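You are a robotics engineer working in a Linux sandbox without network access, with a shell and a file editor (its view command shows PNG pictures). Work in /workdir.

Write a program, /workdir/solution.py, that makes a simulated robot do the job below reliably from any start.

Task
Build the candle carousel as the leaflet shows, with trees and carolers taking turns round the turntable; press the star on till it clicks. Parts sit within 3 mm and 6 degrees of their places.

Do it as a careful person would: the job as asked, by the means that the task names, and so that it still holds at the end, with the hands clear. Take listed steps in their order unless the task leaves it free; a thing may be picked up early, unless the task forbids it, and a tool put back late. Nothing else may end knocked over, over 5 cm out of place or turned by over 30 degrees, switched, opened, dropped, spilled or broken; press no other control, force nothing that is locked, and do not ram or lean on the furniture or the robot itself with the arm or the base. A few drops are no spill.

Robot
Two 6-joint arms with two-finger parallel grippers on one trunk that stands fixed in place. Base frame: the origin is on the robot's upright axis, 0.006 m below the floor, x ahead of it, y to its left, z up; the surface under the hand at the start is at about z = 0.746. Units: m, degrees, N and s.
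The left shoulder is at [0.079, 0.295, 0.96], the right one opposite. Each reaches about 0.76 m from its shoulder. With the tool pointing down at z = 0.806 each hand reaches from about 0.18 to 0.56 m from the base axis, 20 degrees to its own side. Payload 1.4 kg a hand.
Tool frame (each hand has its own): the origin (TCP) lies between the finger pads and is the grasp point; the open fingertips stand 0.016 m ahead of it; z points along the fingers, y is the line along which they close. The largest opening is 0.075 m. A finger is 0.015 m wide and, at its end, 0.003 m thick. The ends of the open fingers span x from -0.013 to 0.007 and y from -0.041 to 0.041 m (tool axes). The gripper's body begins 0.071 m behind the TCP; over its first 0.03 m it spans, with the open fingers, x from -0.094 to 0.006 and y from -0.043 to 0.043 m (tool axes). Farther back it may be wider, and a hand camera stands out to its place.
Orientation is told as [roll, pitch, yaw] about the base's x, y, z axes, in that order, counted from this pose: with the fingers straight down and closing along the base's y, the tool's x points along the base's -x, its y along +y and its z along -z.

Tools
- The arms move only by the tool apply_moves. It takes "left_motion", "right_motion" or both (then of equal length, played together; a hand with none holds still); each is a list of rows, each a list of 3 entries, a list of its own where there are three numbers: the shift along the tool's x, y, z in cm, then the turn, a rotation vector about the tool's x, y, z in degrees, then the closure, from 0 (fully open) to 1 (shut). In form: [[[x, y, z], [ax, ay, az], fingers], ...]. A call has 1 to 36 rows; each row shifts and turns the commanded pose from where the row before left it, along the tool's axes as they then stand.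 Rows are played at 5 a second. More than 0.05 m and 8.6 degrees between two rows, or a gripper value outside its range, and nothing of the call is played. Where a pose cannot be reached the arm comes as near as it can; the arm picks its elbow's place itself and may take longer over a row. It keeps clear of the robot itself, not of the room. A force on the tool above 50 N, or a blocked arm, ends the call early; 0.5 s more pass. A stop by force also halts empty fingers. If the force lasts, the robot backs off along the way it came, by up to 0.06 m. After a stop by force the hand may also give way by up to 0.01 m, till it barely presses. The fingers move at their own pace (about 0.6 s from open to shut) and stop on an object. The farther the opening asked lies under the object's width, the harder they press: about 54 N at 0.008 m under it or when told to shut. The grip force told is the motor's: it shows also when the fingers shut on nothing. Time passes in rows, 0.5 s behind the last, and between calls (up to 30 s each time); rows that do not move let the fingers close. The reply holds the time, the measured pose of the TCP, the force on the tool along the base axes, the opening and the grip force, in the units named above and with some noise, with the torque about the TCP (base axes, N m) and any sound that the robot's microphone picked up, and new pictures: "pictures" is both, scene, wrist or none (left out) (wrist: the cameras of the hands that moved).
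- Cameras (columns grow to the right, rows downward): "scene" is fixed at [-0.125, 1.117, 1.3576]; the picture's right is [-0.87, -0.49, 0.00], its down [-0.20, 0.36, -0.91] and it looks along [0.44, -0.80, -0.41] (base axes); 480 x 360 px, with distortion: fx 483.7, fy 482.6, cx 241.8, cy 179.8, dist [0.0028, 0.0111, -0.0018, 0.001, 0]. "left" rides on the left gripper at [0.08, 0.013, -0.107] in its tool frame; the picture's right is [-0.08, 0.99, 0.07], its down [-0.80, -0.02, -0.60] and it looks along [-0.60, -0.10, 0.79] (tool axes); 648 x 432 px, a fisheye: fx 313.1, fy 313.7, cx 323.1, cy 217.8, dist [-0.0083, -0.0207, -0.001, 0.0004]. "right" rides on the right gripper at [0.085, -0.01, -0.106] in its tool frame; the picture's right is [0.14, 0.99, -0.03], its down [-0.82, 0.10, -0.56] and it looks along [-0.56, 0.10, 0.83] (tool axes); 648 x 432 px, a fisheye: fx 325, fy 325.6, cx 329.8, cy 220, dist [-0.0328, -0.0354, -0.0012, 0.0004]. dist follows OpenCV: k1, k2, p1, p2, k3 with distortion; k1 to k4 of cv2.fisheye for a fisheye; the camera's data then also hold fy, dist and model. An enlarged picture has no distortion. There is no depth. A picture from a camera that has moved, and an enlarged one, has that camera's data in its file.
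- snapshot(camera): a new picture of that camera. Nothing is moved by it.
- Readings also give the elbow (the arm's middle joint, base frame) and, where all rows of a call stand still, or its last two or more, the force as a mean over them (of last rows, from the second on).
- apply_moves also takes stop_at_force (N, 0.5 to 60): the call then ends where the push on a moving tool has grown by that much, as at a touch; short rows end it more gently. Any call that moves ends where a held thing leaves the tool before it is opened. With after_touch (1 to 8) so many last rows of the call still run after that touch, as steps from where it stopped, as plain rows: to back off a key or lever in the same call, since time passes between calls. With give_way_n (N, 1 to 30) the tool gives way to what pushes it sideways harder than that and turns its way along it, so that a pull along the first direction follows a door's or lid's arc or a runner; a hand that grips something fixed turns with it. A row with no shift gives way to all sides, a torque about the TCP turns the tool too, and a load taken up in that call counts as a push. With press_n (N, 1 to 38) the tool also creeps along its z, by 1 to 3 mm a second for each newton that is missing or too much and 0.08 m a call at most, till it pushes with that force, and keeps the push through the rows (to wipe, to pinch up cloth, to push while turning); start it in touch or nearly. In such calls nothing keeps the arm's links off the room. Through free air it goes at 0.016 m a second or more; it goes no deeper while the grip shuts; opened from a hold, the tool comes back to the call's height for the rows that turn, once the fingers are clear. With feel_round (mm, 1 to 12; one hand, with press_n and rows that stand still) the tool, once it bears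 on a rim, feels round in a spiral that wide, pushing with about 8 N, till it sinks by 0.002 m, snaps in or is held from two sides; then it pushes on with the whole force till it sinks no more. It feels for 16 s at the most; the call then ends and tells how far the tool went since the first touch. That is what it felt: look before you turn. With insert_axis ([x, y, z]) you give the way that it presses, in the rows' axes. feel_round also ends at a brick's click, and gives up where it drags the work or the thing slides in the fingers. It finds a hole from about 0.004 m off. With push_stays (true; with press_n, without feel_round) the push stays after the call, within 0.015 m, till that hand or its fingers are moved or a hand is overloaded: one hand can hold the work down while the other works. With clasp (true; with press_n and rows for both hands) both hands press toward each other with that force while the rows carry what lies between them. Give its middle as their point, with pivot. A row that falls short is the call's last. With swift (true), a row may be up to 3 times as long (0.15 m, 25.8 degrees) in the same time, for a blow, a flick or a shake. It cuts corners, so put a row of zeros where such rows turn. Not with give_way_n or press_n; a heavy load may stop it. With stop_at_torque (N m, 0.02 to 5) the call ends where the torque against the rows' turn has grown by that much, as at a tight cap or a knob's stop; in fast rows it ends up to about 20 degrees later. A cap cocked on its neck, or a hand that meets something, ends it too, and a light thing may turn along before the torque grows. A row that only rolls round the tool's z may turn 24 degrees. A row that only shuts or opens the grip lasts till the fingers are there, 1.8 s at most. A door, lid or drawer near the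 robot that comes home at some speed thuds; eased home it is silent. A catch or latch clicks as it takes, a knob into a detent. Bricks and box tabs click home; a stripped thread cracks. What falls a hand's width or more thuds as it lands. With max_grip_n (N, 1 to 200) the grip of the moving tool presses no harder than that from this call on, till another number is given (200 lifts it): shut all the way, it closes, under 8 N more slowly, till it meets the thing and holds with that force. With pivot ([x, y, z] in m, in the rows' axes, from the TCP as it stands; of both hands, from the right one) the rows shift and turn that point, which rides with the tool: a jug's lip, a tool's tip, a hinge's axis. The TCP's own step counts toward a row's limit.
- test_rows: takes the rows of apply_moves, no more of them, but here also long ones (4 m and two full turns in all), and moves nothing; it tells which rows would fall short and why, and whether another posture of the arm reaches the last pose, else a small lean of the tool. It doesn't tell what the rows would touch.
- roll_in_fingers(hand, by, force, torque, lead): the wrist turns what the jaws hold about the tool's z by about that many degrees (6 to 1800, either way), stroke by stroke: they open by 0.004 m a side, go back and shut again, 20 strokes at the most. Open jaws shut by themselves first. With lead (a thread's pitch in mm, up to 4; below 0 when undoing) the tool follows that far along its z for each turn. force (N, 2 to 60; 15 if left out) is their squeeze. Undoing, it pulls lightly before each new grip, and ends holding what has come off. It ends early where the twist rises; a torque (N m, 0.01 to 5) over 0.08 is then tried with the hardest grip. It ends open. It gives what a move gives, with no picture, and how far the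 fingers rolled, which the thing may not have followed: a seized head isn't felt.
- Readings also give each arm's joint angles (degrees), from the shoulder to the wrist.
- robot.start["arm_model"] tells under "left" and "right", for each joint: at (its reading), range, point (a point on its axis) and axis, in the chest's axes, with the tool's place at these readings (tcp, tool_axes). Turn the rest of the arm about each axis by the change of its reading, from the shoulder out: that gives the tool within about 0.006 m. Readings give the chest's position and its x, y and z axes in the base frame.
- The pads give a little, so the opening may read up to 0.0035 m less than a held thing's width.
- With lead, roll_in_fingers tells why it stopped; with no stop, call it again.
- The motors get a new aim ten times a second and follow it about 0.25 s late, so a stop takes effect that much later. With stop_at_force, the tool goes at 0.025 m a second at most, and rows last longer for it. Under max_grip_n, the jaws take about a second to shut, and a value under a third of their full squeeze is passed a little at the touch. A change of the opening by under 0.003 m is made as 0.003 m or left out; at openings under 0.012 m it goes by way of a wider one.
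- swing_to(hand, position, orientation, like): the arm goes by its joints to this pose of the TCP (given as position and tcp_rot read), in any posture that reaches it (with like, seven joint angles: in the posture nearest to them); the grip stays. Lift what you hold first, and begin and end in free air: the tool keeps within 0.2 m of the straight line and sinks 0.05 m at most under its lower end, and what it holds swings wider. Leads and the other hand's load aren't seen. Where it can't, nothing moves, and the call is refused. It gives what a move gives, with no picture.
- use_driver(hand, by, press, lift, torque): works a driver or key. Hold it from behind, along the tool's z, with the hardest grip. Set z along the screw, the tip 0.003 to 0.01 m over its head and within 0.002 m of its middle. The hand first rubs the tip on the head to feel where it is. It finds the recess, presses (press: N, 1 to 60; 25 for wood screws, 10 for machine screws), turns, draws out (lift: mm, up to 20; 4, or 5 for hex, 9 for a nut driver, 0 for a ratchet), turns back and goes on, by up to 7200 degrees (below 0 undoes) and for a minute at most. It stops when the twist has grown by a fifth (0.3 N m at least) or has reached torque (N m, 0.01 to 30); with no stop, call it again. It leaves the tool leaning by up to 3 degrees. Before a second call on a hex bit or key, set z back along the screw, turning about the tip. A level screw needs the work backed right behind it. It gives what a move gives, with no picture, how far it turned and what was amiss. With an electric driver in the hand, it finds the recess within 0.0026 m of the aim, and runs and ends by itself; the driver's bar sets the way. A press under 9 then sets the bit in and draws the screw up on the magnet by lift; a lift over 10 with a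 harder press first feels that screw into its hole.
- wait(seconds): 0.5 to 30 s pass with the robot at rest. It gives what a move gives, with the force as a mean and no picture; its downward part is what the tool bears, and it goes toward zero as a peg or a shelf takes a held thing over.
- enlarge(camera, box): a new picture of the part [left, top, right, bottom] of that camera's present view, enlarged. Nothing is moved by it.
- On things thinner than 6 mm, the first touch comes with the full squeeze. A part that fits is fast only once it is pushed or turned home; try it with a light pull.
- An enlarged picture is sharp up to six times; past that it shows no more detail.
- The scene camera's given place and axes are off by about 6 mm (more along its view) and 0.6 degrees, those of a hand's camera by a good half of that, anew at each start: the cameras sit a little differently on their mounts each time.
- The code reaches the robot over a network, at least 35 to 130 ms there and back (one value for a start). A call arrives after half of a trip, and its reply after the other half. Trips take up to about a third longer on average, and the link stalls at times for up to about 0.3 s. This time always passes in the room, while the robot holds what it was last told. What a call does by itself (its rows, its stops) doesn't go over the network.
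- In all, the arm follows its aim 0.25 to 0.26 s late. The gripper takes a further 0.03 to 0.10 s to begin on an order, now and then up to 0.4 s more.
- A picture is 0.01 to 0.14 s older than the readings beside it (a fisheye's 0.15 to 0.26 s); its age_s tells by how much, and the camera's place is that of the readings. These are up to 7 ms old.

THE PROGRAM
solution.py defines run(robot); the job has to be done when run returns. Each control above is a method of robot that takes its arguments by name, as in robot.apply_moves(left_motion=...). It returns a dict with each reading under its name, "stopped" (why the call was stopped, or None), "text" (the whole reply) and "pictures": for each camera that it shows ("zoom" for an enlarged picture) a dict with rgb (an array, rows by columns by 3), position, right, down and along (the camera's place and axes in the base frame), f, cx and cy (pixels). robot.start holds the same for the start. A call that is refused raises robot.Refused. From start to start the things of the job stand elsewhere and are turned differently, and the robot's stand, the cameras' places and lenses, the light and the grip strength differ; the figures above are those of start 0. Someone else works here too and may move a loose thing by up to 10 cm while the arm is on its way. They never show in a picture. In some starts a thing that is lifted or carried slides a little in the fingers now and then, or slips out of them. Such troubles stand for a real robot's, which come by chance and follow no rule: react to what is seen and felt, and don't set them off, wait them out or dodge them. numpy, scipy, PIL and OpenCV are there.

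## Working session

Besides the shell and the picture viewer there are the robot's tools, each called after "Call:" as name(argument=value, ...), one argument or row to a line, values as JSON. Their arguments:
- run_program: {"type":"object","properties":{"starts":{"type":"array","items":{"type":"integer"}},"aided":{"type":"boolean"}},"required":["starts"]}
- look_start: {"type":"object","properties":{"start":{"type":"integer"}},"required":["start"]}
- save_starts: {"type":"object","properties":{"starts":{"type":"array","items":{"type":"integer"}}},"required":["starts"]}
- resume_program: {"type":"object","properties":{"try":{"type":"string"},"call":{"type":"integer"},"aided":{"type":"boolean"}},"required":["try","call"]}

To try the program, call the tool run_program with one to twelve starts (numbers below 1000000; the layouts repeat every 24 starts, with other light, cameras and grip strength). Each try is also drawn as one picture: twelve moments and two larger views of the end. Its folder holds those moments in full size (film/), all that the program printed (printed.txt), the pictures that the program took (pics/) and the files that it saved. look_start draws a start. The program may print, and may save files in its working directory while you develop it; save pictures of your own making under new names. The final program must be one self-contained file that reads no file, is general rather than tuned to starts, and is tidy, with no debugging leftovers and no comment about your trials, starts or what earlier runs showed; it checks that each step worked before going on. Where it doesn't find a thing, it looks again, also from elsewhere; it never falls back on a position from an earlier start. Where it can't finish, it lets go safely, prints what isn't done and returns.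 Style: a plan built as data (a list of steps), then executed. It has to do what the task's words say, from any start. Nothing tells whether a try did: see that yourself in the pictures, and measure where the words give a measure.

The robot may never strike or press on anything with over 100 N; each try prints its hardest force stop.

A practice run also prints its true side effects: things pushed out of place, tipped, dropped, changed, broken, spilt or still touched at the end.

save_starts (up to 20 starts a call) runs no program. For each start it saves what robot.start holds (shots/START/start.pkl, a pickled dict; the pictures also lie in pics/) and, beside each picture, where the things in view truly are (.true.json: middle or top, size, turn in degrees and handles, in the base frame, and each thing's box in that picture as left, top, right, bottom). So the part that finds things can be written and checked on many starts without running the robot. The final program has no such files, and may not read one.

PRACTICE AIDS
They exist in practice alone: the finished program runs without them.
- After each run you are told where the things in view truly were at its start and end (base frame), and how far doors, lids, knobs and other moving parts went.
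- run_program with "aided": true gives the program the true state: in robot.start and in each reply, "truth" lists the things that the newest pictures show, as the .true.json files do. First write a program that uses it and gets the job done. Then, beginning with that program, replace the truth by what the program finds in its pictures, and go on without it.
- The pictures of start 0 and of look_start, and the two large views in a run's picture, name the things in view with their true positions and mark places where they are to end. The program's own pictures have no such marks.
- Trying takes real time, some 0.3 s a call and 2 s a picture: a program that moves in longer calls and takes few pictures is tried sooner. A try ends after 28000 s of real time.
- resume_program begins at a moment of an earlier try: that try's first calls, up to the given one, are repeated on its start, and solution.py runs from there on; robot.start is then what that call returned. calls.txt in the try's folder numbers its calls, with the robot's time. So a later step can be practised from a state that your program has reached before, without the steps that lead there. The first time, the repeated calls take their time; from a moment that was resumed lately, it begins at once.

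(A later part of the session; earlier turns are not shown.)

```bash
cd /workdir && cat src/c_shapes.py src/e_pictures.py
```

```text
# ---------------------------------------------------------------- shapes

SKIN = 0.03 * MM


def spaced(length, spacing):
    count = max(1, int(np.ceil(length / spacing)))
    return (np.arange(count) + 0.5) / count


def along_lines(starts, ends, spacing):
    """Evenly spaced points on line pieces, and the index of the piece that each lies on."""
    counts = np.maximum(1, np.ceil(norm(ends - starts) / spacing)).astype(int)
    index = np.repeat(np.arange(len(counts)), counts)
    share = (np.arange(len(index)) - (np.cumsum(counts) - counts)[index] + 0.5) / counts[index]
    return starts[index] + share[:, None] * (ends - starts)[index], index


class Turned:
    """A solid of revolution. Its profile of (radius, height) in mm runs outward, up and inward.

    A third entry of 0 marks a corner of the profile that shows no edge.
    """

    def __init__(self, profile, at=(0, 0, 0)):
        self.at = np.asarray(at, float) * MM
        self.profile = np.array([row[:2] for row in profile], float) * MM
        self.rings = [i for i, row in enumerate(profile) if row[0] > 0 and len(row) == 2]
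        step = np.diff(self.profile, axis=0)
        self.normals = unit(step[:, ::-1] * [1, -1])
        heights = self.profile[:, 1]
        self.middle = self.at + UP * (heights.max() + heights.min()) / 2
        self.extent = np.hypot(self.profile[:, 0].max(), np.ptp(heights) / 2)
        self.corners = self.at + np.concatenate([ring_of(16, radius) + UP * z for radius, z in self.profile])

    def outline(self, eye, spacing):
        """Points, directions and outward normals of the rings and of the outline seen from eye."""
        pieces = []
        for i in self.rings:
            radius, height = self.profile[i]
            angles = 2 * np.pi * spaced(2 * np.pi * radius, min(spacing, radius))
            lean = unit(self.normals[max(i - 1, 0):i + 1].sum(0))
            out = heading(angles)
            pieces.append((out * radius + UP * height, heading(angles + np.pi / 2), out * lean[0] + UP * lean[1]))
        eye = eye - self.at
        low, high, normals = self.profile[:-1], self.profile[1:], self.normals
        cosine = (low[:, 0] - normals[:, 1] * (eye[2] - low[:, 1]) / np.maximum(normals[:, 0], 1e-6))
        cosine = cosine / (norm(eye[:2]) + 1e-9)
        grazed = np.flatnonzero((normals[:, 0] > 0.05) & (np.abs(cosine) < 1))
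        for side in (-1, 1) if len(grazed) else ():
            out = heading(np.arctan2(eye[1], eye[0]) + side * np.arccos(cosine[grazed]))
            starts, ends, outward = (out * a[grazed, :1] + UP * a[grazed, 1:] for a in (low, high, normals))
            points, index = along_lines(starts, ends, spacing)
            pieces.append((points, unit(ends - starts)[index], outward[index]))
        points, directions, outward = (np.concatenate(a) for a in zip(*pieces))
        return points + self.at, directions, outward

    def hides(self, points, eye):
        start, way = (points - self.at)[:, None], (eye - points)[:, None]
        low, step = self.profile[:-1], np.diff(self.profile, axis=0)
        rise = np.where(np.abs(step[:, 1]) < 1e-6, 1e-6, step[:, 1])
        slope = step[:, 0] / rise
        radius, growth = low[:, 0] + slope * (start[..., 2] - low[:, 1]), slope * way[..., 2]
        a = (way[..., :2] ** 2).sum(-1) - growth ** 2 + 1e-15
        b = (start[..., :2] * way[..., :2]).sum(-1) - radius * growth
        square = b * b - a * ((start[..., :2] ** 2).sum(-1) - radius ** 2)
        hidden = np.zeros(len(points), bool)
        for sign in (-1, 1):
            share = (-b + sign * np.sqrt(np.maximum(square, 0))) / a
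            level = (start[..., 2] + share * way[..., 2] - low[:, 1]) / rise
            hidden |= ((square > 0) & (share > 0) & (share < 1) & (level >= 0) & (level <= 1)).any(1)
        return hidden

    def distance(self, points):
        """Distance from the solid with its holes filled; below zero inside it."""
        local = points - self.at
        radius, height = norm(local[:, :2])[:, None], local[:, 2:]
        outer = self.normals[:, 0] > 0.05
        low, high = self.profile[:-1][outer], self.profile[1:][outer]
        level = np.clip((height - low[:, 1]) / (high[:, 1] - low[:, 1]), 0, 1)
        aside = radius - (low[:, 0] + level * (high[:, 0] - low[:, 0]))
        beyond = np.maximum(low[:, 1] - height, height - high[:, 1])
        outside = np.hypot(np.maximum(aside, 0), np.maximum(beyond, 0))
        return np.where(outside > 0, outside, aside).min(1)


class Block:
    """The convex solid round some corners, given in mm."""

    def __init__(self, corners):
        self.corners = corners = np.asarray(corners, float) * MM
        hull = ConvexHull(corners)
        self.planes = hull.equations[np.unique(hull.equations.round(6), axis=0, return_index=True)[1]]
        edges = {}
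        for face, others in enumerate(hull.neighbors):
            for other in others:
                if hull.equations[face, :3] @ hull.equations[other, :3] < 0.97:
                    ends = tuple(sorted(set(hull.simplices[face]) & set(hull.simplices[other])))
                    edges[ends] = unit(hull.equations[face, :3] + hull.equations[other, :3])
        self.edges = corners[np.array(sorted(edges))]
        self.outward = np.array([edges[ends] for ends in sorted(edges)])
        self.middle = (corners.max(0) + corners.min(0)) / 2
        self.extent = norm(corners - self.middle).max()

    def outline(self, eye, spacing):
        points, index = along_lines(self.edges[:, 0], self.edges[:, 1], spacing)
        return points, unit(self.edges[:, 1] - self.edges[:, 0])[index], self.outward[index]

    def hides(self, points, eye):
        gap = points @ self.planes[:, :3].T + self.planes[:, 3]
        rate = (eye - points) @ self.planes[:, :3].T + 1e-15
        enter = np.where(rate < 0, -gap / rate, 0).max(1)
        leave = np.where(rate > 0, -gap / rate, 1).min(1)
        return np.maximum(enter, 0) < np.minimum(leave, 1)

    def distance(self, points):
        return (points @ self.planes[:, :3].T + self.planes[:, 3]).max(1)


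class Balls:
    """Balls that stand for something bulky; centres and radii in m."""

    def __init__(self, centres, radii):
        self.centres, self.radii = centres, radii
        self.corners = np.r_[centres - radii[:, None], centres + radii[:, None]]
        self.middle = centres.mean(0)
        self.extent = (norm(centres - self.middle) + radii).max()

    def hides(self, points, eye):
        way = self.centres - eye
        along = np.clip(unit(points - eye) @ way.T, 0, norm(points - eye)[:, None])
        beside = (way ** 2).sum(1) - 2 * along * (unit(points - eye) @ way.T) + along ** 2
        return (beside < self.radii ** 2).any(1)

    def distance(self, points):
        return (cdist(points, self.centres) - self.radii).min(1)


def slab(outline, low, high, frame=None):
    corners = np.array([(x, y, z) for z in (low, high) for x, y, *_ in outline], float)
    return Block(corners if frame is None else place(frame, corners))


def box(x, y, z, frame=None):
    return slab(list(itertools.product(x, y)), *z, frame)


def ring_of(count, radius, first=0.0):
    return radius * heading(first + 2 * np.pi * np.arange(count) / count)


class Frame:
    """A pose that may ride on another one."""

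    def __init__(self, local=None, parent=None):
        self.local, self.parent = pose() if local is None else local, parent

    @property
    def world(self):
        return self.local if self.parent is None else self.parent.world @ self.local

    @world.setter
    def world(self, value):
        self.local = value if self.parent is None else inverse(self.parent.world) @ value

    @property
    def position(self):
        return self.world[:3, 3]

    def ride_on(self, parent):
        world = self.world
        self.parent, self.world = parent, world

    def chain(self):
        return [self] + ([] if self.parent is None else self.parent.chain())


class Body(Frame):
    """Solids at a pose, enlarged by scale."""

    def __init__(self, kind, solids, scale=1.0, local=None, parent=None):
        super().__init__(local, parent)
        self.kind, self.solids, self.scale = kind, solids, scale
        self.corners = np.concatenate([solid.corners for solid in solids])

    @property
    def middle(self):
        return place(self.world, (self.corners.max(0) + self.corners.min(0)) / 2 * self.scale)

    def point(self, local_mm):
        return place(self.world, np.asarray(local_mm, float) * MM * self.scale)

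    def hull(self):
        return place(self.world, self.corners * self.scale)

    def own(self, points):
        return place(inverse(self.world), points) / self.scale

    def outline(self, eye, spacing):
        eye, frame = self.own(eye), self.world
        pieces = [solid.outline(eye, spacing / self.scale) for solid in self.solids]
        points, directions, outward = (np.concatenate(a) for a in zip(*pieces))
        return place(frame, points * self.scale), directions @ frame[:3, :3].T, outward @ frame[:3, :3].T

    def hides(self, points, eye):
        points, eye = self.own(points), self.own(eye)
        rays, hidden = unit(points - eye), np.zeros(len(points), bool)
        for solid in self.solids:
            way = solid.middle - eye
            near = ~hidden & (way @ way - (rays @ way) ** 2 < (solid.extent + MM) ** 2)
            if near.any():
                hidden[near] = solid.hides(points[near], eye)
        return hidden

    def distance(self, points, limits):
        """Distances of points from the body, cut off at their limits."""
        points, result = self.own(points), limits.copy()
        for solid in self.solids:
            near = np.flatnonzero(((points - solid.middle) ** 2).sum(1) < (solid.extent + result / self.scale) ** 2)
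            if len(near):
                result[near] = np.minimum(result[near], solid.distance(points[near]) * self.scale)
        return result

    def bounds(self, margin):
        return self.hull().min(0) - margin, self.hull().max(0) + margin

    def skeleton(self):
        """A few points, in its own frame, that stand for the body."""
        points = np.concatenate([solid.outline(np.ones(3), 8 * MM)[0] for solid in self.solids]) * self.scale
        return points[peaks(points, norm(points - points.mean(0)), 12 * MM, 90)]


# ---------------------------------------------------------------- pictures and model fitting

DIRECTIONS = 12
TABLE_HUE = np.array([0.04, 0.47])


def camera_pose(data):
    axes = np.array([data["right"], data["down"], data["along"]], float).T
    return pose(data["position"], Rotation.from_matrix(axes).as_matrix())


class Picture:
    """A camera's picture, with the frame of the camera that took it."""

    def __init__(self, data, camera, screens=()):
        self.rgb = np.asarray(data["rgb"])
        self.camera = camera
        self.size = np.array(self.rgb.shape[1::-1])
        self.focal = np.array([data["f"], data.get("fy", data["f"])])
        self.centre = np.array([data["cx"], data["cy"]])
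        self.lens = np.asarray(data["dist"]) if data.get("model") == "fisheye" else None
        self.screens = list(screens)
        self.cache = {}

    def _bent(self, angle):
        return angle * np.polyval(np.r_[self.lens[::-1], 1], angle ** 2)

    def pixels(self, points):
        local = place(inverse(self.camera.world), points)
        if self.lens is None:
            return self.centre + self.focal * local[..., :2] / np.maximum(local[..., 2:], 1e-4)
        angle = np.minimum(np.arctan2(norm(local[..., :2]), local[..., 2]), 1.35)
        return self.centre + self.focal * unit(local[..., :2]) * self._bent(angle)[..., None]

    def rays(self, pixels):
        flat = (np.asarray(pixels, float) - self.centre) / self.focal
        angle = np.arctan(norm(flat)) if self.lens is None else norm(flat)
        for _ in range(0 if self.lens is None else 8):
            angle = np.minimum(angle + norm(flat) - self._bent(angle), 1.5)
        local = np.concatenate([unit(flat) * np.sin(angle)[..., None], np.cos(angle)[..., None]], -1)
        return local @ self.camera.world[:3, :3].T

    def on_level(self, pixels, height):
        rays, eye = self.rays(pixels), self.camera.position
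        return eye + rays * (height - eye[2]) / np.minimum(rays[..., 2:], -0.05)

    def covers(self, points, margin=3):
        pixels = self.pixels(points)
        ahead = unit(points - self.camera.position) @ self.camera.world[:3, 2] > np.cos(56 * DEG)
        return ahead & ((pixels > margin) & (pixels < self.size - 1 - margin)).all(-1)

    def shows(self, points, bodies):
        seen = self.covers(points)
        for body in list(bodies) + self.screens:
            if seen.any():
                seen[seen] = ~body.hides(points[seen], self.camera.position)
        return seen

    def grain(self, point):
        """The length that one pixel covers at a point."""
        way = point - self.camera.position
        return (norm(way) if self.lens is not None else abs(way @ self.camera.world[:3, 2])) / self.focal[0]

    def level_for(self, length, point):
        """The coarsest level of the pyramid whose pixels cover no more than a length."""
        return int(np.clip(np.log2(length / self.grain(point)), 0, 3))

    def colours(self):
        """For each named colour, how much of it each pixel has; "free" marks those that no screen covers."""
        if "colours" not in self.cache:
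            pixels = np.stack(grid(np.arange(4, self.size[1], 8), np.arange(4, self.size[0], 8))[::-1], 1)
            free = self.shows(self.camera.position + 0.45 * self.rays(pixels), [])
            free = free.reshape(self.size[::-1] // 8).astype(np.float32)
            red, green, blue = cv2.split(np.log(cv2.GaussianBlur(self.rgb.astype(np.float32), (0, 0), 1.0) + 6))
            hues, table = np.stack([red - green, green - blue], -1), TABLE_HUE
            for _ in range(5):
                weights = free * np.exp(-(norm(hues[4::8, 4::8] - table) / 0.08) ** 2) + 1e-9
                table = np.average(hues[4::8, 4::8], (0, 1), np.stack([weights] * 2, -1))
            warmth, yellow = np.moveaxis(hues - table, -1, 0)
            around = cv2.GaussianBlur(free * blue[4::8, 4::8], (0, 0), 6) / (cv2.GaussianBlur(free, (0, 0), 6) + 1e-6)
            light = blue - cv2.resize(around, tuple(self.size))
            golden = (yellow - 0.5 * np.abs(warmth - 0.35)).clip(0) * ramp(warmth, 0.05, 0.2)
            narrow, wide = (np.ones((int(share * self.focal[0]),) * 2, np.uint8) for share in (0.1, 0.17))
            ground = cv2.dilate(cv2.erode(cv2.GaussianBlur(golden, (0, 0), 3), narrow), wide)
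            self.cache["colours"] = {
                "green": ramp(warmth, -0.04, -0.28), "red": ramp(warmth, 0.42, 0.75),
                "wood": ramp(warmth, 0.05, 0.2) * ramp(warmth, 0.75, 0.55), "warm": ramp(warmth, 0.1, 0.2),
                "yellow": ramp(golden, 0, 0.75) * ramp(golden - ground, 0.03, 0.2),
                "white": ramp(light - yellow, 0, 0.8) * ramp(warmth, 0.5, 0.3),
                "dark": ramp(light + yellow, 0.1, -0.7) * ramp(warmth, -0.15, 0) * ramp(warmth, 0.75, 0.55),
                "unscreened": cv2.resize(cv2.erode(free, None), tuple(self.size))}
            self.blank([])
        return self.cache["colours"]

    def blank(self, bodies):
        """Leave the colours of just these bodies out of later searches."""
        free = self.colours()["free"] = self.colours()["unscreened"].copy()
        for body in bodies:
            for corners in (place(body.world, solid.corners * body.scale) for solid in body.solids):
                if self.covers(corners).any():
                    cv2.fillConvexPoly(free, cv2.convexHull(np.rint(self.pixels(corners)).astype(np.int32)), 0)

    def sample(self, colour, points):
        """How much of a colour the points show, and whether they are in sight.

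        The colour "spokes" stands for edges that run toward the middle of the points.
        """
        pixels = self.pixels(points)
        columns, rows = np.moveaxis(np.clip(np.rint(pixels), 0, self.size - 1).astype(int), -1, 0)
        seen = self.colours()["free"][rows, columns] * (columns % (self.size[0] - 1) > 0) * (rows % (self.size[1] - 1) > 0)
        if colour == "spokes":
            across = (pixels - pixels.sum(-2, keepdims=True) / max(pixels.shape[-2], 1))[..., ::-1] * [1, -1]
            return 3 * self.edge_score(pixels, across, 0) * seen, seen
        return self.colours()[colour][rows, columns] * seen, seen

    def slopes(self, level):
        """Colour gradients at a level of the pyramid, in units of the picture's noise."""
        if ("slopes", level) not in self.cache:
            image = self.rgb.astype(np.float32)
            for _ in range(level):
                image = cv2.pyrDown(image)
            image = np.log(cv2.GaussianBlur(image, (0, 0), 1.0 if level == 0 else 0.6) + 30)
            image = image @ np.array([[0.33, 1, 0.4], [0.33, -1, 0.4], [0.33, 0, -0.8]], np.float32)
            slopes = np.stack([cv2.Sobel(image, -1, 1, 0), cv2.Sobel(image, -1, 0, 1)]) / 8
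            noise = 1.48 * np.median(np.abs(slopes[:, ::3, ::3]), axis=(0, 1, 2))
            self.cache["slopes", level] = slopes / np.clip(noise, 0.002, 0.008).astype(np.float32)
        return self.cache["slopes", level]

    def edge_maps(self, level):
        """For each direction of an edge's normal, how well each pixel lies on such an edge."""
        if ("maps", level) not in self.cache:
            gx, gy = self.slopes(level)
            a, b = (cv2.GaussianBlur(m.sum(-1), (0, 0), 0.6) for m in (gx * gx - gy * gy, 2 * gx * gy))
            size, angle = np.hypot(a, b) ** 0.5, np.arctan2(b, a) / 2
            columns, rows = np.meshgrid(*(np.arange(n, dtype=np.float32) for n in size.shape[::-1]))
            beside = [cv2.remap(size, columns + s * np.cos(angle), rows + s * np.sin(angle), cv2.INTER_LINEAR)
                      for s in (-1, 1, -3, 3)]
            crest = np.maximum(size - np.minimum(beside[2], beside[3]) - 1, 0) * (size >= np.maximum(*beside[:2]))
            crest = crest ** 2 / (crest ** 2 + 9)
            maps = [crest * np.maximum(np.cos(2 * (angle - np.pi * k / DIRECTIONS)), 0) ** 3 for k in range(DIRECTIONS)]
            self.cache["maps", level] = np.array([cv2.GaussianBlur(m, (0, 0), 1.0) * 2.5 for m in maps])
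        return self.cache["maps", level]

    def edge_score(self, pixels, normals, level):
        """How well points with these normals lie on edges, from 0 to about 1 each."""
        maps = self.edge_maps(level)
        bins = np.rint(np.arctan2(normals[..., 1], normals[..., 0]) / np.pi * DIRECTIONS).astype(int) % DIRECTIONS
        at = np.clip(np.rint(pixels / 2 ** level).astype(int), 0, np.array(maps.shape[:0:-1]) - 1)
        return maps[bins, at[..., 1], at[..., 0]]

    def edges_near(self, pixels, normals, reach):
        """Offsets (pixels) and weights of the strongest edges along each normal."""
        level = int(np.clip(np.log2(reach / 6), 0, 3))
        half = int(np.ceil(reach / 2 ** level)) + 1
        tangents = normals[:, ::-1] * [-1, 1]
        spots = (pixels[:, None, None] / 2 ** level + np.arange(-half, half + 1)[:, None, None] * normals[:, None, None]
                 + np.array([-2.0, 0, 2.0])[:, None] * tangents[:, None, None])
        spots = spots.reshape(len(pixels), -1, 2).astype(np.float32)
        gx, gy = (cv2.remap(s, spots, None, cv2.INTER_LINEAR).reshape(len(pixels), -1, 3, 3).mean(2)
                  for s in self.slopes(level))
        across = norm(gx * normals[:, :1, None] + gy * normals[:, 1:, None])
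        skew = norm(gx * tangents[:, :1, None] + gy * tangents[:, 1:, None])[:, 1:-1]
        before, here, after = across[:, :-2], across[:, 1:-1], across[:, 2:]
        size = np.maximum(here - 1.5 * skew - 1, 0) * ((here > before) & (here >= after))
        offsets = np.arange(1 - half, half) + 0.5 * (after - before) / np.maximum(2 * here - before - after, 1e-6)
        best = np.argsort(-size, axis=1)[:, :3]
        size = np.take_along_axis(size, best, 1)
        return np.take_along_axis(offsets, best, 1) * 2 ** level * (size > 0), size / (size + 3)


class Trace:
    """The edges of a body that a picture should show."""

    def __init__(self, picture, body, others=(), spacing=6):
        self.picture, self.body = picture, body
        step = max(spacing * picture.grain(body.position), 0.6 * MM)
        points, directions, outward = body.outline(picture.camera.position, step)
        seen = picture.shows(points + SKIN * outward, [body] + [b for b in others if b is not body])
        self.local = place(inverse(body.world), points[seen])
        self.directions = directions[seen] @ body.world[:3, :3]
        self.update()

    def update(self):
        self.points = place(self.body.world, self.local)
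        self.pixels = self.picture.pixels(self.points)
        ahead = self.picture.pixels(place(self.body.world, self.local + 1e-5 * self.directions))
        self.normals = unit(ahead - self.pixels)[:, ::-1] * [1, -1]

    def match(self, reach):
        """Note the edges within reach (m) of each point, and how a shift of the point moves it over them."""
        self.pull = np.stack([((self.picture.pixels(self.points + 1e-5 * axis) - self.pixels) * self.normals).sum(1)
                              for axis in np.eye(3)], 1) / 1e-5
        self.reach = max(reach * np.median(norm(self.pull)), 2.5)
        self.offsets, self.weights = self.picture.edges_near(self.pixels, self.normals, self.reach)

    def support(self, slack=0.35 * MM):
        """For each point, how clearly an edge lies on it."""
        if not len(self.points):
            return np.zeros(0)
        self.update()
        self.match(2 * slack)
        return (np.minimum(2 * self.weights, 1) * (np.abs(self.offsets) < self.reach / 2.2)).max(1)


def rarity(normals):
    """Weights that give edges of a rare direction more say."""
    weights = 1 / (0.25 + ((normals @ normals.T) ** 8).mean(1))
    return weights / weights.sum()


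def leeway(frame, shift, angle, pivot=None, axes=None):
    """One-sigma twists of a frame, as columns: shifts along and turns about axes through pivot."""
    axes = np.eye(3) if axes is None else axes
    arm = np.zeros(3) if pivot is None else frame.position - pivot
    twists = [np.r_[size * axis, 0, 0, 0] for size, axis in zip(np.broadcast_to(shift, 3), axes.T) if size]
    twists += [size * np.r_[np.cross(axis, arm), axis] for size, axis in zip(np.broadcast_to(angle, 3), axes.T) if size]
    return np.array(twists).T


class Fit:
    """Moves the loose frames, within their leeway, till the bodies' edges lie on those of the pictures."""

    def __init__(self, pictures, bodies, loose, others=()):
        self.pictures, self.bodies, self.loose = pictures, bodies, loose
        self.others = list(dict.fromkeys(list(bodies) + list(others)))
        ends = np.cumsum([0] + [twists.shape[1] for twists in loose.values()])
        self.columns = {frame: slice(a, b) for frame, a, b in zip(loose, ends, ends[1:])}
        self.moved, self.outset = np.zeros(ends[-1]), {frame: frame.local for frame in loose}
        self.stiffness = np.eye(ends[-1])
        self.traces, self.score = [], 0.0

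    def trace(self, reach):
        traces = [Trace(picture, body, self.others) for picture in self.pictures for body in self.bodies]
        self.traces = [trace for trace in traces if len(trace.points) > 3]
        for trace in self.traces:
            trace.match(reach)
        return bool(self.traces)

    def motion(self, points, frame, against):
        """How points riding on frame move against another frame, for each free parameter."""
        result = np.zeros((len(points), 3, len(self.moved)))
        for sign, chain in ((1, frame.chain()), (-1, against.chain())):
            for link in (link for link in chain if link in self.loose):
                twists = self.loose[link]
                swing = np.cross(twists[3:].T[None], (points - link.position)[:, None])
                result[:, :, self.columns[link]] += sign * (twists[:3] + swing.transpose(0, 2, 1))
        return result

    def apply(self, step):
        for frame in sorted(self.loose, key=lambda frame: -len(frame.chain())):
            frame.world = nudged(frame.world, self.loose[frame] @ step[self.columns[frame]])
        self.moved += step

    def seek(self, picture, bodies, reach):
        """Slide the bodies together over a picture, by up to reach (m), to where they fit best."""
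        traces = [Trace(picture, body, self.others) for body in bodies]
        points, pixels, normals = (np.concatenate([getattr(t, name) for t in traces])
                                   for name in ("points", "pixels", "normals"))
        if len(points) < 10:
            return self
        middle, thin = points.mean(0), slice(None, None, 1 + len(points) // 400)
        span = reach / picture.grain(middle)
        level = picture.level_for(min(reach / 6, 0.9 * MM), middle)
        steps = np.arange(-np.ceil(span / 2 ** level), np.ceil(span / 2 ** level) + 1) * 2 ** level
        shifts = np.stack(np.meshgrid(steps, steps), -1).reshape(-1, 2)
        scores = picture.edge_score(pixels[thin] + shifts[:, None], normals[thin], level) @ rarity(normals[thin])
        best = shifts[np.argmax(scores * (1 - 0.15 * (norm(shifts) / span) ** 2))]
        self.score = scores.max()
        slope = (picture.pixels(middle + 1e-5 * np.eye(3)) - picture.pixels(middle)).T / 1e-5
        effect = slope @ self.motion(middle[None], bodies[0], picture.camera)[0]
        gain = np.linalg.solve(self.stiffness, effect.T)
        self.apply(gain @ np.linalg.solve(effect @ gain + 0.25 * np.eye(2), best))
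        self.stiffness += effect.T @ effect / 4 ** level
        return self

    def try_spins(self, body):
        """Turn a resting body about its own axis to where it fits best."""
        trials, count = [], 18 if body.kind.period else 1
        poses = body.world @ spun(np.arange(count) / count * body.kind.period)
        lowest = place(poses, body.corners)[..., 2].min(1)
        for body.world in poses[lowest > lowest.max() - 2.5 * MM]:
            traces = [Trace(picture, body) for picture in self.pictures]
            scores = [t.picture.edge_score(t.pixels, t.normals, t.picture.level_for(MM, body.position)) for t in traces]
            trials.append((np.concatenate(scores + [np.zeros(5)]).mean(), body.world))
        body.world = max(trials, key=lambda trial: trial[0])[1]
        return self

    def settle(self, *reaches):
        """Refine with edges looked for within each of these distances (m) in turn."""
        for reach in reaches:
            if not self.trace(reach):
                break
            effect = np.concatenate([np.einsum("ni,nik->nk", t.pull, self.motion(t.points, t.body, t.picture.camera))
                                     for t in self.traces])
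            offsets, weights = (np.concatenate([getattr(t, name) for t in self.traces]) for name in ("offsets", "weights"))
            spans = np.concatenate([np.full(len(t.points), t.reach) for t in self.traces])
            step = np.zeros(len(self.moved))
            for share in (0.5, 0.4, 0.33, 0.27, 0.22, 0.2):
                width = np.maximum(share * spans, 0.6)
                belief = weights * np.exp(-0.5 * ((offsets - (effect @ step)[:, None]) / width[:, None]) ** 2)
                total = belief.sum(1) + 1e-9
                weighted = effect.T * total / (total + 0.15) / (2 * width) ** 2
                self.stiffness = weighted @ effect + np.eye(len(step))
                step = np.linalg.solve(self.stiffness, weighted @ ((belief * offsets).sum(1) / total) - self.moved)
            self.apply(step)
        return self

    def undo(self):
        for frame, local in self.outset.items():
            frame.local = local

    def support(self, *bodies):
        """The share of the bodies' visible edges that the pictures bear out."""
        return np.concatenate([np.zeros(5)] + [t.support() for t in self.traces if t.body in bodies]).mean()

    def misses(self, body):
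        """Whether the pictures should show a body well, but show neither its edges nor its colours."""
        clear = [t.picture for t in self.traces if t.body is body and share_in_sight(t.picture, body, self.others) > 0.7]
        return bool(clear) and (self.support(body) < body.kind.contrast
                                and paint_score(clear, body.kind.marks, body.world[None], body.scale)[0] < 0.15)
```

```bash
cd /workdir && cat src/g_finding.py; cat dev/ck.py dev/mksol.sh dev/s.sh dev/build.py; ls dev runs 2>/dev/null | head -150
```

```text
# ---------------------------------------------------------------- finding things

FAINTLY_SEEN = 0.36
CLEARLY_SEEN, BARELY_SEEN = 0.75, 0.45


def paint_score(pictures, marks, poses, scale):
    """How well the pictures show a part's colours at each of these poses."""
    result = np.zeros(len(poses))
    for mark in marks:
        for sign, spots in ((1, mark.inside * MM * scale), (-1, mark.outside * MM * scale)):
            amount, seen = 0, 0.15 * max(len(spots), 1)
            for picture in pictures:
                side = unit(np.cross(poses[:, :3, 2], picture.camera.position - poses[:, :3, 3]))
                steps = np.stack([np.cross(side, poses[:, :3, 2]), side], 1)
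                values, weights = picture.sample(mark.colour, place(poses, spots[:, :3]) + spots[:, 3:] @ steps)
                amount, seen = amount + values.sum(1), seen + weights.sum(1)
            result += sign * amount / seen
    return result / len(marks)


def spot_base(picture, base):
    """Put the base where a picture of a roughly known camera shows it; gives the share of its edges seen."""
    x, y, z = grid(np.arange(0.25, 0.75, 0.008), np.arange(-0.35, 0.35, 0.008), base.position[2:])
    spots = np.c_[x, y, z]
    best = (0.99 * FAINTLY_SEEN, base.world)
    for k in peaks(spots, paint_score([picture], BASE.marks, pose(spots), base.scale), 0.06, 3):
        trials = []
        for yaw in np.arange(0, 90, 9) * DEG:
            base.world = pose(spots[k]) @ spun(yaw)
            fit = Fit([picture], [base], {base: leeway(base, (0.02, 0.02, 0), 0)}).seek(picture, [base], 20 * MM)
            trials.append((fit.score, base.world))
        for _, base.world in sorted(trials, key=lambda trial: -trial[0])[:3]:
            fit = Fit([picture], [base], {base: leeway(base, 12 * MM, 3 * DEG)})
            fit.settle(8 * MM, 6 * MM, 4 * MM, 3 * MM, 2 * MM, 2 * MM)
            best = max(best, (fit.support(base), base.world), key=lambda trial: trial[0])
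        if best[0] > 0.55:
            break
    base.world = best[1]
    return best[0]


@lru_cache(None)
def resting_poses(kind, lean):
    """The poses of a part that rests on a level top at this lean, with the middle of its first mark over the origin."""
    spins = np.arange(0, kind.period, 90 * DEG if kind is STAR else 7.5 * DEG) if kind in (STAR, CROSS) else [0]
    yaw, spin = grid(np.arange(0, 360 if lean else 1, 15) * DEG, spins)
    poses = spun(yaw) @ pitched(lean) @ spun(spin)
    key = place(poses, kind.marks[0].inside[:, :3]).mean(1) * MM
    lowest = place(poses, Body(kind, kind.solids).corners)[..., 2].min(1)
    return shifted(poses, -np.c_[key[:, :2], lowest]), key[0, 2] - lowest[0]


def likely_poses(pictures, kind, lean, spots, scale, count):
    """A few poses for each of the places whose colours are most like those of a part."""
    rests, height = resting_poses(kind, lean)
    front, best = kind.marks[0].inside[0, 3] * MM * np.cos(lean), []
    for colour in [kind.marks[0].colour] + ["yellow"] * bool(lean and kind is PILLAR):
        amount, seen = np.sum([p.sample(colour, spots + height * scale * UP
                                        + front * unit((p.camera.position - spots) * [1, 1, 0])) for p in pictures], 0)
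        share = amount / (seen + 0.6)
        best += list(np.argsort(-share)[:min(15000 // len(rests), (share > 0.15).sum())])
    poses = (pose(spots[best])[:, None] @ rests).reshape(-1, 4, 4)
    scores = paint_score(pictures, kind.marks, poses, scale)
    middles, found = place(poses, kind.solids[0].middle[None])[:, 0], []
    for k in peaks(middles, np.where(scores > 0.15, scores, -np.inf), 0.025 if lean else 0.014, count):
        near = np.flatnonzero((norm(middles - middles[k]) < 0.025) & (scores > scores[k] - 0.2))
        apart = 0.3 if kind is TURNTABLE else 0.7
        found += list(poses[near[peaks(poses[near, :3, 2], scores[near], apart, 4)] if lean else [k]])
    return found


def share_in_sight(picture, body, others=()):
    corners = place(body.world, body.corners[::1 + len(body.corners) // 40] * body.scale)
    return picture.shows(corners, [other for other in others if other is not body]).mean()


class Sighting:
    """A resting part fitted to pictures whose cameras may each be a little off. Its merit is about 1 if it is real."""

    def __init__(self, pictures, body, others=(), reach=7 * MM):
        pictures = [p for p in pictures if p.grain(body.position) < 1.9 * MM and share_in_sight(p, body, others) > 0.3]
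        upright = lean_of(body.world) < 8 * DEG and body.kind is not TURNTABLE
        angles = np.array([1, 1, 10 * (len(body.solids) > 1)] if upright else [5, 5, 10]) * DEG
        loose = {body: leeway(body, (8 * MM, 8 * MM, 3 * MM), angles, body.middle)}
        loose.update({picture.camera: leeway(picture.camera, 0.2 * reach, reach / 1.5) for picture in pictures})
        mounts = [picture.camera.local for picture in pictures]
        fit = Fit(pictures, [body], loose, others)
        for picture in pictures:
            fit.seek(picture, [body], reach)
        fit.settle(0.55 * reach, 0.4 * reach).try_spins(body).settle(3 * MM, 2 * MM, 1.5 * MM)
        colour = paint_score(pictures, body.kind.marks, body.world[None], body.scale)[0]
        counts = [len(trace.points) for trace in fit.traces]
        edges = [trace.picture.edge_score(trace.pixels, trace.normals, 0) @ rarity(trace.normals) for trace in fit.traces]
        self.merit = np.dot(edges, counts) / (sum(counts) + 8) / body.kind.contrast * np.sqrt(ramp(colour, 0, 0.7))
        if body.kind in (SPINDLE, CANDLE) and not upright:
            self.merit *= 0.8
        self.body, self.mounts = body, {picture: picture.camera.local for picture in pictures}
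        for picture, mount in zip(pictures, mounts):
            picture.camera.local = mount

    def adopt(self):
        for picture, mount in self.mounts.items():
            picture.camera.local = mount
        return self.body


def find_rack(pictures, spots, scale):
    poses = (pose(spots[::11])[:, None] @ spun(np.arange(-36, 37, 4) * DEG)).reshape(-1, 4, 4)
    scores = paint_score(pictures, RACK.marks, poses, scale)
    guesses = poses[peaks(place(poses, [(0.1, 0.1, 0), (-0.1, -0.1, 0)]).reshape(-1, 6), scores, 0.02, 5)]
    best = max((Sighting(pictures, Body(RACK, RACK.solids, scale, guess), reach=16 * MM) for guess in guesses),
               key=lambda each: each.merit)
    return [best.adopt()] if best.merit > BARELY_SEEN else []


def overlap(body, other):
    """Whether two bodies reach well into each other."""
    small, large = sorted((body, other), key=lambda each: np.ptp(each.corners, axis=0).max())
    core = small.middle + np.outer((-10 * MM, 0, 10 * MM), small.world[:3, 2])
    return large.distance(core, np.ones(3)).min() < 3 * MM


def standing(kind):
    """Like lying and propped, this gives leans of a part, each with a height over the level top."""
    return [(0.0, 0.0)]


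def lying(kind):
    return [(kind.fallen, 0.0)] * bool(kind.fallen)


def propped(kind):
    return itertools.product(np.unique(np.abs(kind.fallen + np.radians([-11, 0, 11]))), np.array([0, 12, 25]) * MM)


def find_parts(pictures, wanted, known, hints, spots, scale, doubts=(), effort=0):
    """Look for the wanted kinds of parts over these spots; gives their sightings.

    hints are the parts as they were last known, and doubts those that fewer pictures showed faintly.
    """
    def take(sightings, least):
        for sighting in sorted(sightings, key=lambda each: -each.merit):
            body = sighting.body
            if sighting.merit > least and body.kind in wanted and not any(overlap(body, part) for part in parts):
                wanted.remove(body.kind)
                parts.append(sighting.adopt())
                found.append(sighting)
        for picture in pictures:
            picture.blank([part for part in parts if not (hints and part.kind in (BASE, TURNTABLE))])

    def search(groups, attitudes, least):
        for kind in dict.fromkeys(wanted):
            for group, attitude in itertools.product(groups, attitudes):
                count = wanted.count(kind) + (2 + effort) * (group is pictures)
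                guesses = np.reshape([guess for lean, rise in attitude(kind) for guess
                                      in likely_poses(group, kind, lean, spots + rise * UP, scale, count)], (-1, 4, 4))
                ends, scores = place(guesses, [0 * UP, 0.04 * UP]), paint_score(group, kind.marks, guesses, scale)
                for guess in guesses[peaks(ends.reshape(-1, 6), scores, 0.019, 4 * count)]:
                    tried.append(Sighting(pictures, Body(kind, kind.solids, scale, guess), known + parts))
            take([sighting for sighting in tried if sighting.body.kind is kind], least)

    wanted, parts, found = list(wanted), [body for body in known if body.kind is not RACK], []
    take([], 0)
    tried = [Sighting(pictures, body, known + hints) for body in hints + [d for d in doubts if d not in hints]]
    for sighting in tried[:len(hints)]:
        sighting.merit *= 1.35
    take(tried, CLEARLY_SEEN)
    search([pictures], [standing], CLEARLY_SEEN)
    search([pictures], [standing, lying] + [propped] * bool(effort), CLEARLY_SEEN)
    search([[picture] for picture in pictures[-6:]], [standing, lying], BARELY_SEEN)
    return found
from viz import *
class R: pass
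def at(run,n,calls):
    """state at checkpoint n, and the pictures of these calls as seen from the arms in that state"""
    B=restore(run,n,R()); L=read_log(run); P=[]
    for i in calls:
        _,k,rep,*_=L[i]; a=B.arms[k['camera']=='right']; d=list(rep['pictures'].values())[0]; d=dict(d,rgb=cv2.imread(d['file'])[...,::-1].copy())
        o=B.other(a); P.append(Picture(d,Frame(a.mount,a.tool),[gripper(a.tool,a.opening),SHELF,o.bulk(),gripper(o.tool,o.opening)]))
    return B,P
def replay(run,n,until=None):
    import load
    r=Replay.__new__(Replay); r.log=read_log(run); r.n=n; r.t=0; r.until=until or len(r.log)-1
    load._L.robot=r; return restore(run,n,r),r
def pictures_of(B,run,a,b):
    """pictures of calls a..b, with the arms as read then"""
    L=read_log(run); P=[]
    for i in range(max(1,a-3),b+1):
        n,k,rep,*_=L[i]
        if n=='apply_moves':
            for arm in B.arms: arm.read(rep)
        elif i>=a:
            arm=B.arms[k['camera']=='right']; d=list(rep['pictures'].values())[0]; d=dict(d,rgb=cv2.imread(d['file'])[...,::-1].copy())
            o=B.other(arm); P.append(Picture(d,Frame(arm.mount,arm.tool),[gripper(arm.tool,arm.opening),SHELF,o.bulk(),gripper(o.tool,o.opening)])); P[-1].call=i
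    return P
#!/bin/sh
# usage: mksol.sh [run call firststep [laststep [rounds]]]   (firststep 0 = with recovery)
mkdir -p /workdir/frozen; D=$(mktemp -d /workdir/frozen/XXXXXX); cp /workdir/src/*.py $D; chmod 755 $D
cat > /workdir/solution.py <<X
import os; os.environ['OPENBLAS_NUM_THREADS']='1'; os.environ['SRC']='$D'
import sys; sys.path.insert(0,'/workdir/dev')
import load as L, traceback
def run(robot):
    robot=L.begin(robot,${2:-0}); RUN='$1'; L.RESUMED=L.restore(RUN,${2:-0},robot) if RUN else L.Builder(robot)
    if RUN: L.Builder.__init__=lambda *a: None
    L.FRUITLESS_ROUNDS=${5:-4}; inner=L.carry_out; first=[${3:-0}]
    def carry_out(b,steps,m):
        k,first[0]=first[0],0
        return inner(b,steps[k:${4:-99}] if len(steps)>1 else steps,m)
    L.carry_out=carry_out
    try: L.run(robot)
    except Exception: L.note('CRASH',traceback.format_exc()[-900:])
    L.note('END'); L.checkpoint(L.RESUMED)
X
#!/bin/sh
# s.sh run from to : notes in a range ; s.sh run : headlines
if [ -z "$2" ]; then grep -v '^[0-9]* t[0-9]*  ' /workdir/runs/$1*/notes.txt | grep -v ' look \| SEATED \| MOVE ' | cut -c1-200; else awk -v a=$2 -v b=$3 '($1+0>=a && $1+0<=b) || !($1+0>0)' /workdir/runs/$1/notes.txt | cut -c1-${4:-170}; fi
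import glob,re
s=''.join(open(f).read() for f in sorted(glob.glob('/workdir/src/*.py')))
out=[l for l in s.split('\n') if not re.match(r'\s*(note|checkpoint)\(',l) and not l.endswith('# dev')]
import sys
t='\n'.join(out); compile(t,'solution','exec'); open(sys.argv[1] if len(sys.argv)>1 else '/workdir/solution.py','w').write(t)
print(len(out),'lines; long:',[i+1 for i,l in enumerate(out) if len(l)>120])
dev:
__pycache__
build.py
calib.pkl
calls.py
cand.pkl
ck.py
close.pkl
e1.py
e2.py
e3.py
e4.py
e5.py
e6.py
e7.py
e8.py
e9.py
ed.py
f_base.py
f_base2.py
f_base3.py
f_fing.py
f_fing0.py
f_fric.py
f_fric2.py
f_fric3.py
f_fric4.py
f_fric5.py
f_hand.py
f_kin.py
f_lay.py
f_rack.py
fake.py
gaps.py
harness.py
heard.py
jl.py
labels.pkl
load.py
mk_labels.py
mk_survey.py
mksol.sh
mkx.sh
mont.py
par.sh
pics.py
plot.py
s.sh
shapes.py
stats.py
survey.pkl
t1.py
t2.py
t3.py
t4.py
t5.py
t6.py
t_base.py
t_cal.py
t_cal2.py
t_find.py
t_find2.py
t_plan.py
t_press.py
t_room.py
t_route.py
t_star.py
t_star2.py
t_yel.py
tm.py
truth.py
v1.py
v10.py
v2.py
v3.py
v4.py
v5.py
v6.py
v7.py
v8.py
v9.py
viz.py
x1.py
xlib.py

runs:
003_start1
004_start1
005_start0
006_start0
007_start0
007_start1
007_start5
008_start20
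008_start6
009_start20
010_start11
010_start20
011_start0
011_start1
011_start10
011_start11
011_start2
011_start3
011_start4
011_start5
011_start6
011_start7
011_start8
011_start9
012_start10
012_start7
013_start7
014_start12
014_start13
014_start14
014_start15
014_start16
014_start17
014_start18
014_start19
014_start20
014_start21
014_start22
014_start23
015_start2
016_start2
017_start2
018_start2
019_start0
019_start1
020_start18
020_start2
020_start20
020_start3
020_start4
020_start5
021_start2
021_start27
021_start28
021_start30
021_start42
021_start44
022_start2
022_start27
022_start28
022_start30
022_start42
022_start44
023_start28
```

```bash
cd /workdir && sh dev/s.sh 022_start27; cat dev/load.py dev/viz.py | head -120; cat dev/pics.py dev/calls.py dev/gaps.py
```

```text
41 t79 stock 6 () 0
41 t79 BASE [420.8 -11.7 739.2] [-28.5 -17.7 0.0]
59 t120 BASE at [-5.6 2.8 0.0 0.0 0.0 0.6]
303 t423 TROUBLE lay the cross on the pillars : the right arm has no clear way
317 t447 INSPECT ((turntable 0.71 False) (caroler 0.68 False) (tree 0.65 False) (tree 0.67 False) (caroler 0.73 False) (pillar 0.74 False) (pillar 0.82 False) (pillar 0.81 False) (pillar 0.78 False))
333 t476 stock 8 () 0
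333 t476 BASE [387.2 -26.4 739.2] [0.0 0.0 0.0]
369 t531 TROUBLE lower the spindle through the cross : the spindle is not seen in the fingers
369 t531 TROUBLE free the hands : there is no place to leave the spindle
369 t531 TROUBLE free the hands : there is no place to leave the spindle
369 t531 TROUBLE free the hands : there is no place to leave the spindle
369 t531 TROUBLE free the hands : there is no place to leave the spindle
369 t531 TROUBLE take the hands clear : there is no place to leave the spindle
369 t531 END
import glob,sys,pickle,json,time,os
for _f in sorted(glob.glob(os.environ.get('SRC','/workdir/src')+'/*.py')): exec(compile(open(_f).read(),_f,'exec'))
np.set_printoptions(precision=2,suppress=True,linewidth=170)
UNITS=np.array([MM]*3+[DEG]*3)
class _L: robot=None; f=None
def note(*a):
    def fmt(x):
        if isinstance(x,(float,np.floating)): return f'{x:.2f}'
        if isinstance(x,np.ndarray): return '['+' '.join(f'{v:.1f}' for v in x.ravel())+']'
        if isinstance(x,(list,tuple)): return '('+' '.join(map(fmt,x))+')'
        return str(x)
    s=(f'{_L.robot.n} t{_L.robot.t:.0f} ' if _L.robot else '')+' '.join(map(fmt,a))
    print(s,file=_L.f,flush=True)
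import io,traceback
def _fixed():
    d={k.name:k for k in list(KIT)+[BASE,RACK]}; d['SHELF']=SHELF
    for k in list(KIT)+[BASE,RACK]: d[k.name+'.solids']=k.solids
    for i,st in enumerate(PLAN):
        for j,s in enumerate(st.seats): d.setdefault(f'seat.{s.kind.name}.{j}',s)
    return d
def checkpoint(B):
    if _L.f is None: return
    ids={id(v):k for k,v in _fixed().items()}; ids[id(_L.robot)]='robot'
    class P(pickle.Pickler):
        def persistent_id(s,o): return ids.get(id(o))
    with open(f'ck_{_L.robot.n}.pkl','wb') as f: P(f).dump(B)
def restore(run,n,robot):
    d=_fixed(); d['robot']=robot
    class P(pickle.Unpickler):
        def persistent_load(s,k): return d[k]
    B=P(open(f'/workdir/runs/{run}/ck_{n}.pkl','rb')).load()
    if not hasattr(B,'calibrated'): B.calibrated=True
    for a in B.arms:
        if not hasattr(a,'strain'): a.strain=np.zeros(6)
        if not hasattr(a,'camera_data'): a.camera_data=pickle.load(open('/workdir/shots/2/start.pkl','rb'))['pictures'][a.hand]
    return B
def begin(robot,n=0):
    from harness import Recorder
    _L.robot=Recorder(robot,n); _L.f=open('notes.txt','w'); return _L.robot
from load import *
def draw(pic,bodies,others=(),up=1,gain=None,crop=False):
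    im=pic.rgb.astype(np.float32); g=gain or min(2.5,200/np.percentile(im,98)); im=np.clip(im*g,0,255).astype(np.uint8)
    im=cv2.resize(im,None,fx=up,fy=up,interpolation=cv2.INTER_CUBIC); allp=[]
    for b in bodies:
        t=Trace(pic,b,list(bodies)+list(others),spacing=5/up)
        for p,s in zip(t.pixels,t.support()):
            q=(p+.5)*up-.5; allp.append(q)
            cv2.circle(im,(int(q[0]*16),int(q[1]*16)),12,(0,255,255) if s>.4 else (60,60,255),-1,cv2.LINE_AA,4)
    if crop and allp:
        a=np.maximum(np.min(allp,0)-25,0).astype(int); b=(np.max(allp,0)+25).astype(int); im=im[a[1]:b[1],a[0]:b[0]]
    return im
def sheet(ims,cols=3,w=None,out='/tmp/m.png',labels=None):
    if w: ims=[cv2.resize(i,None,fx=w/max(i.shape[:2]),fy=w/max(i.shape[:2]),interpolation=cv2.INTER_AREA) for i in ims]
    W=max(i.shape[1] for i in ims);H=max(i.shape[0] for i in ims)
    S=np.zeros((H*((len(ims)+cols-1)//cols),W*min(cols,len(ims)),3),np.uint8)
    for k,i in enumerate(ims):
        y,x=k//cols*H,k%cols*W; S[y:y+i.shape[0],x:x+i.shape[1]]=i
        cv2.putText(S,str(labels[k] if labels else k),(x+3,y+14),0,.45,(255,255,0),1,cv2.LINE_AA)
    cv2.imwrite(out,S[...,::-1])
def read_tool(r,h): return pose(r[h+'_position'],Rotation.from_euler('xyz',r[h+'_tcp_rot'],degrees=True).as_matrix()@FINGERS_DOWN)
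def xviews(run):
    log=pickle.load(open(f'/workdir/runs/{run}/log.pkl','rb')); out=[]; last=None; cams={}
    for i,(name,k,r,cmd) in enumerate(log):
        if 'left_position' in r: last=r; cams={}
        for c,d in r['pictures'].items():
            h=k['camera'] if c=='zoom' else c
            if h=='scene': continue
            if h not in cams: cams[h]=Frame(camera_pose(d))
            p=Picture(d,cams[h]); p.hand=h; p.call=i; p.reading=last; p.told=camera_pose(d); p.tool=read_tool(last,h); p.cmd=cmd; p.zoom=c=='zoom'; out.append(p)
    return log,out
class PairFit(Fit):
    def __init__(s,pairs,loose,others=()):
        super().__init__([],[],loose,others); s.pairs=pairs
    def trace(s,reach):
        s.traces=[t for t in (Trace(p,b,s.others) for p,b in s.pairs) if len(t.points)>3]
        for t in s.traces: t.match(reach)
        return bool(s.traces)
def fit_shape(make,par,free,items,reaches=(1.5*MM,1*MM,.6*MM,.4*MM,.4*MM),sig=1.0,others=()):
    """items: list of (pairs of picture and body, loose dict). make(par, body)."""
    par=dict(par); p0=dict(par)
    for reach in reaches:
        n=len(free); H=np.eye(n)/sig**2; g=-np.array([par[k]-p0[k] for k in free])/sig**2; back=[]
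        for pairs,loose in items:
            for pic,body in pairs: body.solids=make(par,body)
            F=PairFit(pairs,loose,others).settle(reach); A=[];B=[];R=[];W=[]
            for pic,body in pairs:
                step=max(4*pic.grain(body.position),.3*MM); eye=pic.camera.position; sol=body.solids
                P,D,O=body.outline(eye,step); seen=pic.shows(P+SKIN*O,[body]+list(others))
                if seen.sum()<5: continue
                t=Trace(pic,body); t.local=place(inverse(body.world),P[seen]); t.directions=D[seen]@body.world[:3,:3]; t.update(); t.match(reach)
                J=[]
                for k in free:
                    body.solids=make({**par,k:par[k]+1e-5},body); Q=body.outline(eye,step)[0]
                    J.append(((Q-P)[seen]*t.pull).sum(1)/1e-5 if len(Q)==len(P) and np.abs(Q-P).max()<1e-5 else np.zeros(seen.sum()))
                body.solids=sol; wd=max(t.reach*.35,.7)
                b=t.weights*np.exp(-.5*(t.offsets/wd)**2); tot=b.sum(1)+1e-9
                A.append(np.array(J).T); B.append(np.einsum('ni,nik->nk',t.pull,F.motion(t.points,body,pic.camera))); R.append(t.offsets[np.arange(len(b)),b.argmax(1)]); W.append(tot/(tot+.15)/(2*wd)**2)
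            if not A: continue
            A,B,R,W=map(np.concatenate,(A,B,R,W)); BB=np.linalg.inv((B.T*W)@B+np.eye(B.shape[1])); AB=(A.T*W)@B
            H+=(A.T*W)@A-AB@BB@AB.T; g+=(A.T*W)@R-AB@BB@((B.T*W)@R); back.append((F,BB,AB,(B.T*W)@R))
        d=np.linalg.solve(H,g)
        for k,v in zip(free,d): par[k]+=v
        for F,BB,AB,b in back: F.apply(BB@(b-AB.T@d))
    sd=np.sqrt(np.diag(np.linalg.inv(H)))
    for pairs,_ in items:
        for pic,body in pairs: body.solids=make(par,body)
    print(','.join(f'{k}={par[k]:.2f}'+('?' if s>.15 else '') for k,s in zip(free,sd)))
    return par
U=np.array([MM]*3+[DEG]*3)
from harness import *
def load_run(run):
    r=Replay(run); B=Bench(r)
    if r.log[1][0]=='swing_to' and not hasattr(Arm,'wake'):
        for a in B.arms: a.read(r.swing_to()); a.aim=a.motors
    B.get_bearings(); P={}
    for i in range(r.n+1,len(r.log)):
        n,k,rep,*_=r.log[i]
        if 'left_position' in rep:
            for a in B.arms:
                if a.hand+'_motion' in k: a.read(rep)
from viz import *
# usage: pics.py RUN width cols call call ...
L=read_log(sys.argv[1]); ims=[]; lab=[]
for a in sys.argv[4:]:
    rng=range(int(a.split('-')[0]),int(a.split('-')[-1])+1)
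    for i in rng:
        if i>=len(L): break
        r=L[i][2]
        for c,d in ({} if isinstance(r,str) else r['pictures']).items():
            im=cv2.imread(d['file'])[...,::-1].astype(np.float32); g=min(2.5,210/np.percentile(im,98))
            ims.append(np.clip(im*g,0,255).astype(np.uint8)); lab.append(f"{i} {L[i][1].get('camera')}")
sheet(ims,int(sys.argv[3]),int(sys.argv[2]),labels=lab)
from viz import *
L=read_log(sys.argv[1])
for i in range(int(sys.argv[2]),min(int(sys.argv[3])+1,len(L))):
    n,k,r,w,c=L[i]
    if isinstance(r,str) or 'left_position' not in r: print(i,n,k.get('camera'),r if isinstance(r,str) else ''); continue
    h='left' if 'left_motion' in k or k.get('hand')=='left' else 'right'
    print(i,n[:5],h,len(k.get(h+'_motion',[])),r['time'],np.array(r[h+'_position'])*1000,r[h+'_tcp_rot'],'F',r[h+'_contact_force'],r[h+'_opening'],r[h+'_grip_force'],r['stopped'] or '',{a:b for a,b in r.items() if not a.startswith(('left','right','chest')) and a not in('time','text','stopped','truth','pictures')} or '')
from ck import *
# gaps.py run ck last : least gaps along the commanded rows
run,n,last=sys.argv[1],int(sys.argv[2]),int(sys.argv[3]); B=restore(run,n,R()); L=read_log(run)
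prev=[l[2] for l in L[:n+1] if isinstance(l[2],dict) and 'left_position' in l[2]][-1]
for i in range(n+1,last+1):
    _,k,r,*_=L[i]
    for a in B.arms:
        if a.hand+'_motion' in k:
            T=read_tool(r,a.hand); Ts=[T]
            for row in k[a.hand+'_motion'][::-1]:
                for _ in range(4): T=T@inverse(pose(np.array(row[0])/400,turn(np.array(row[1])*DEG/4))); Ts.append(T)
            m=joints_for(a.hand,np.array(Ts[::-1]))[0]; j=m+a.slack(m); c,rad=a.balls(j,max(r[a.hand+'_opening'],prev[a.hand+'_opening'])); out=[]
            for t in B.things:
                d=(t.distance(c.reshape(-1,3),np.ones(c.size//3)).reshape(c.shape[:2])-rad); s,b=np.unravel_index(d.argmin(),d.shape)
                if d.min()<.022: out.append(f"{t.kind.name}{np.round(t.middle[:2],2)} {d.min()/MM:.0f}mm row{s//4} ball{np.round(place(inverse(tool_pose(a.hand,j[s])),c[s,b])/MM)}")
            print(i,a.hand[0],len(k[a.hand+'_motion']),r[a.hand+'_contact_force'],'; '.join(out))
    if isinstance(r,dict) and 'left_position' in r: prev=r
```

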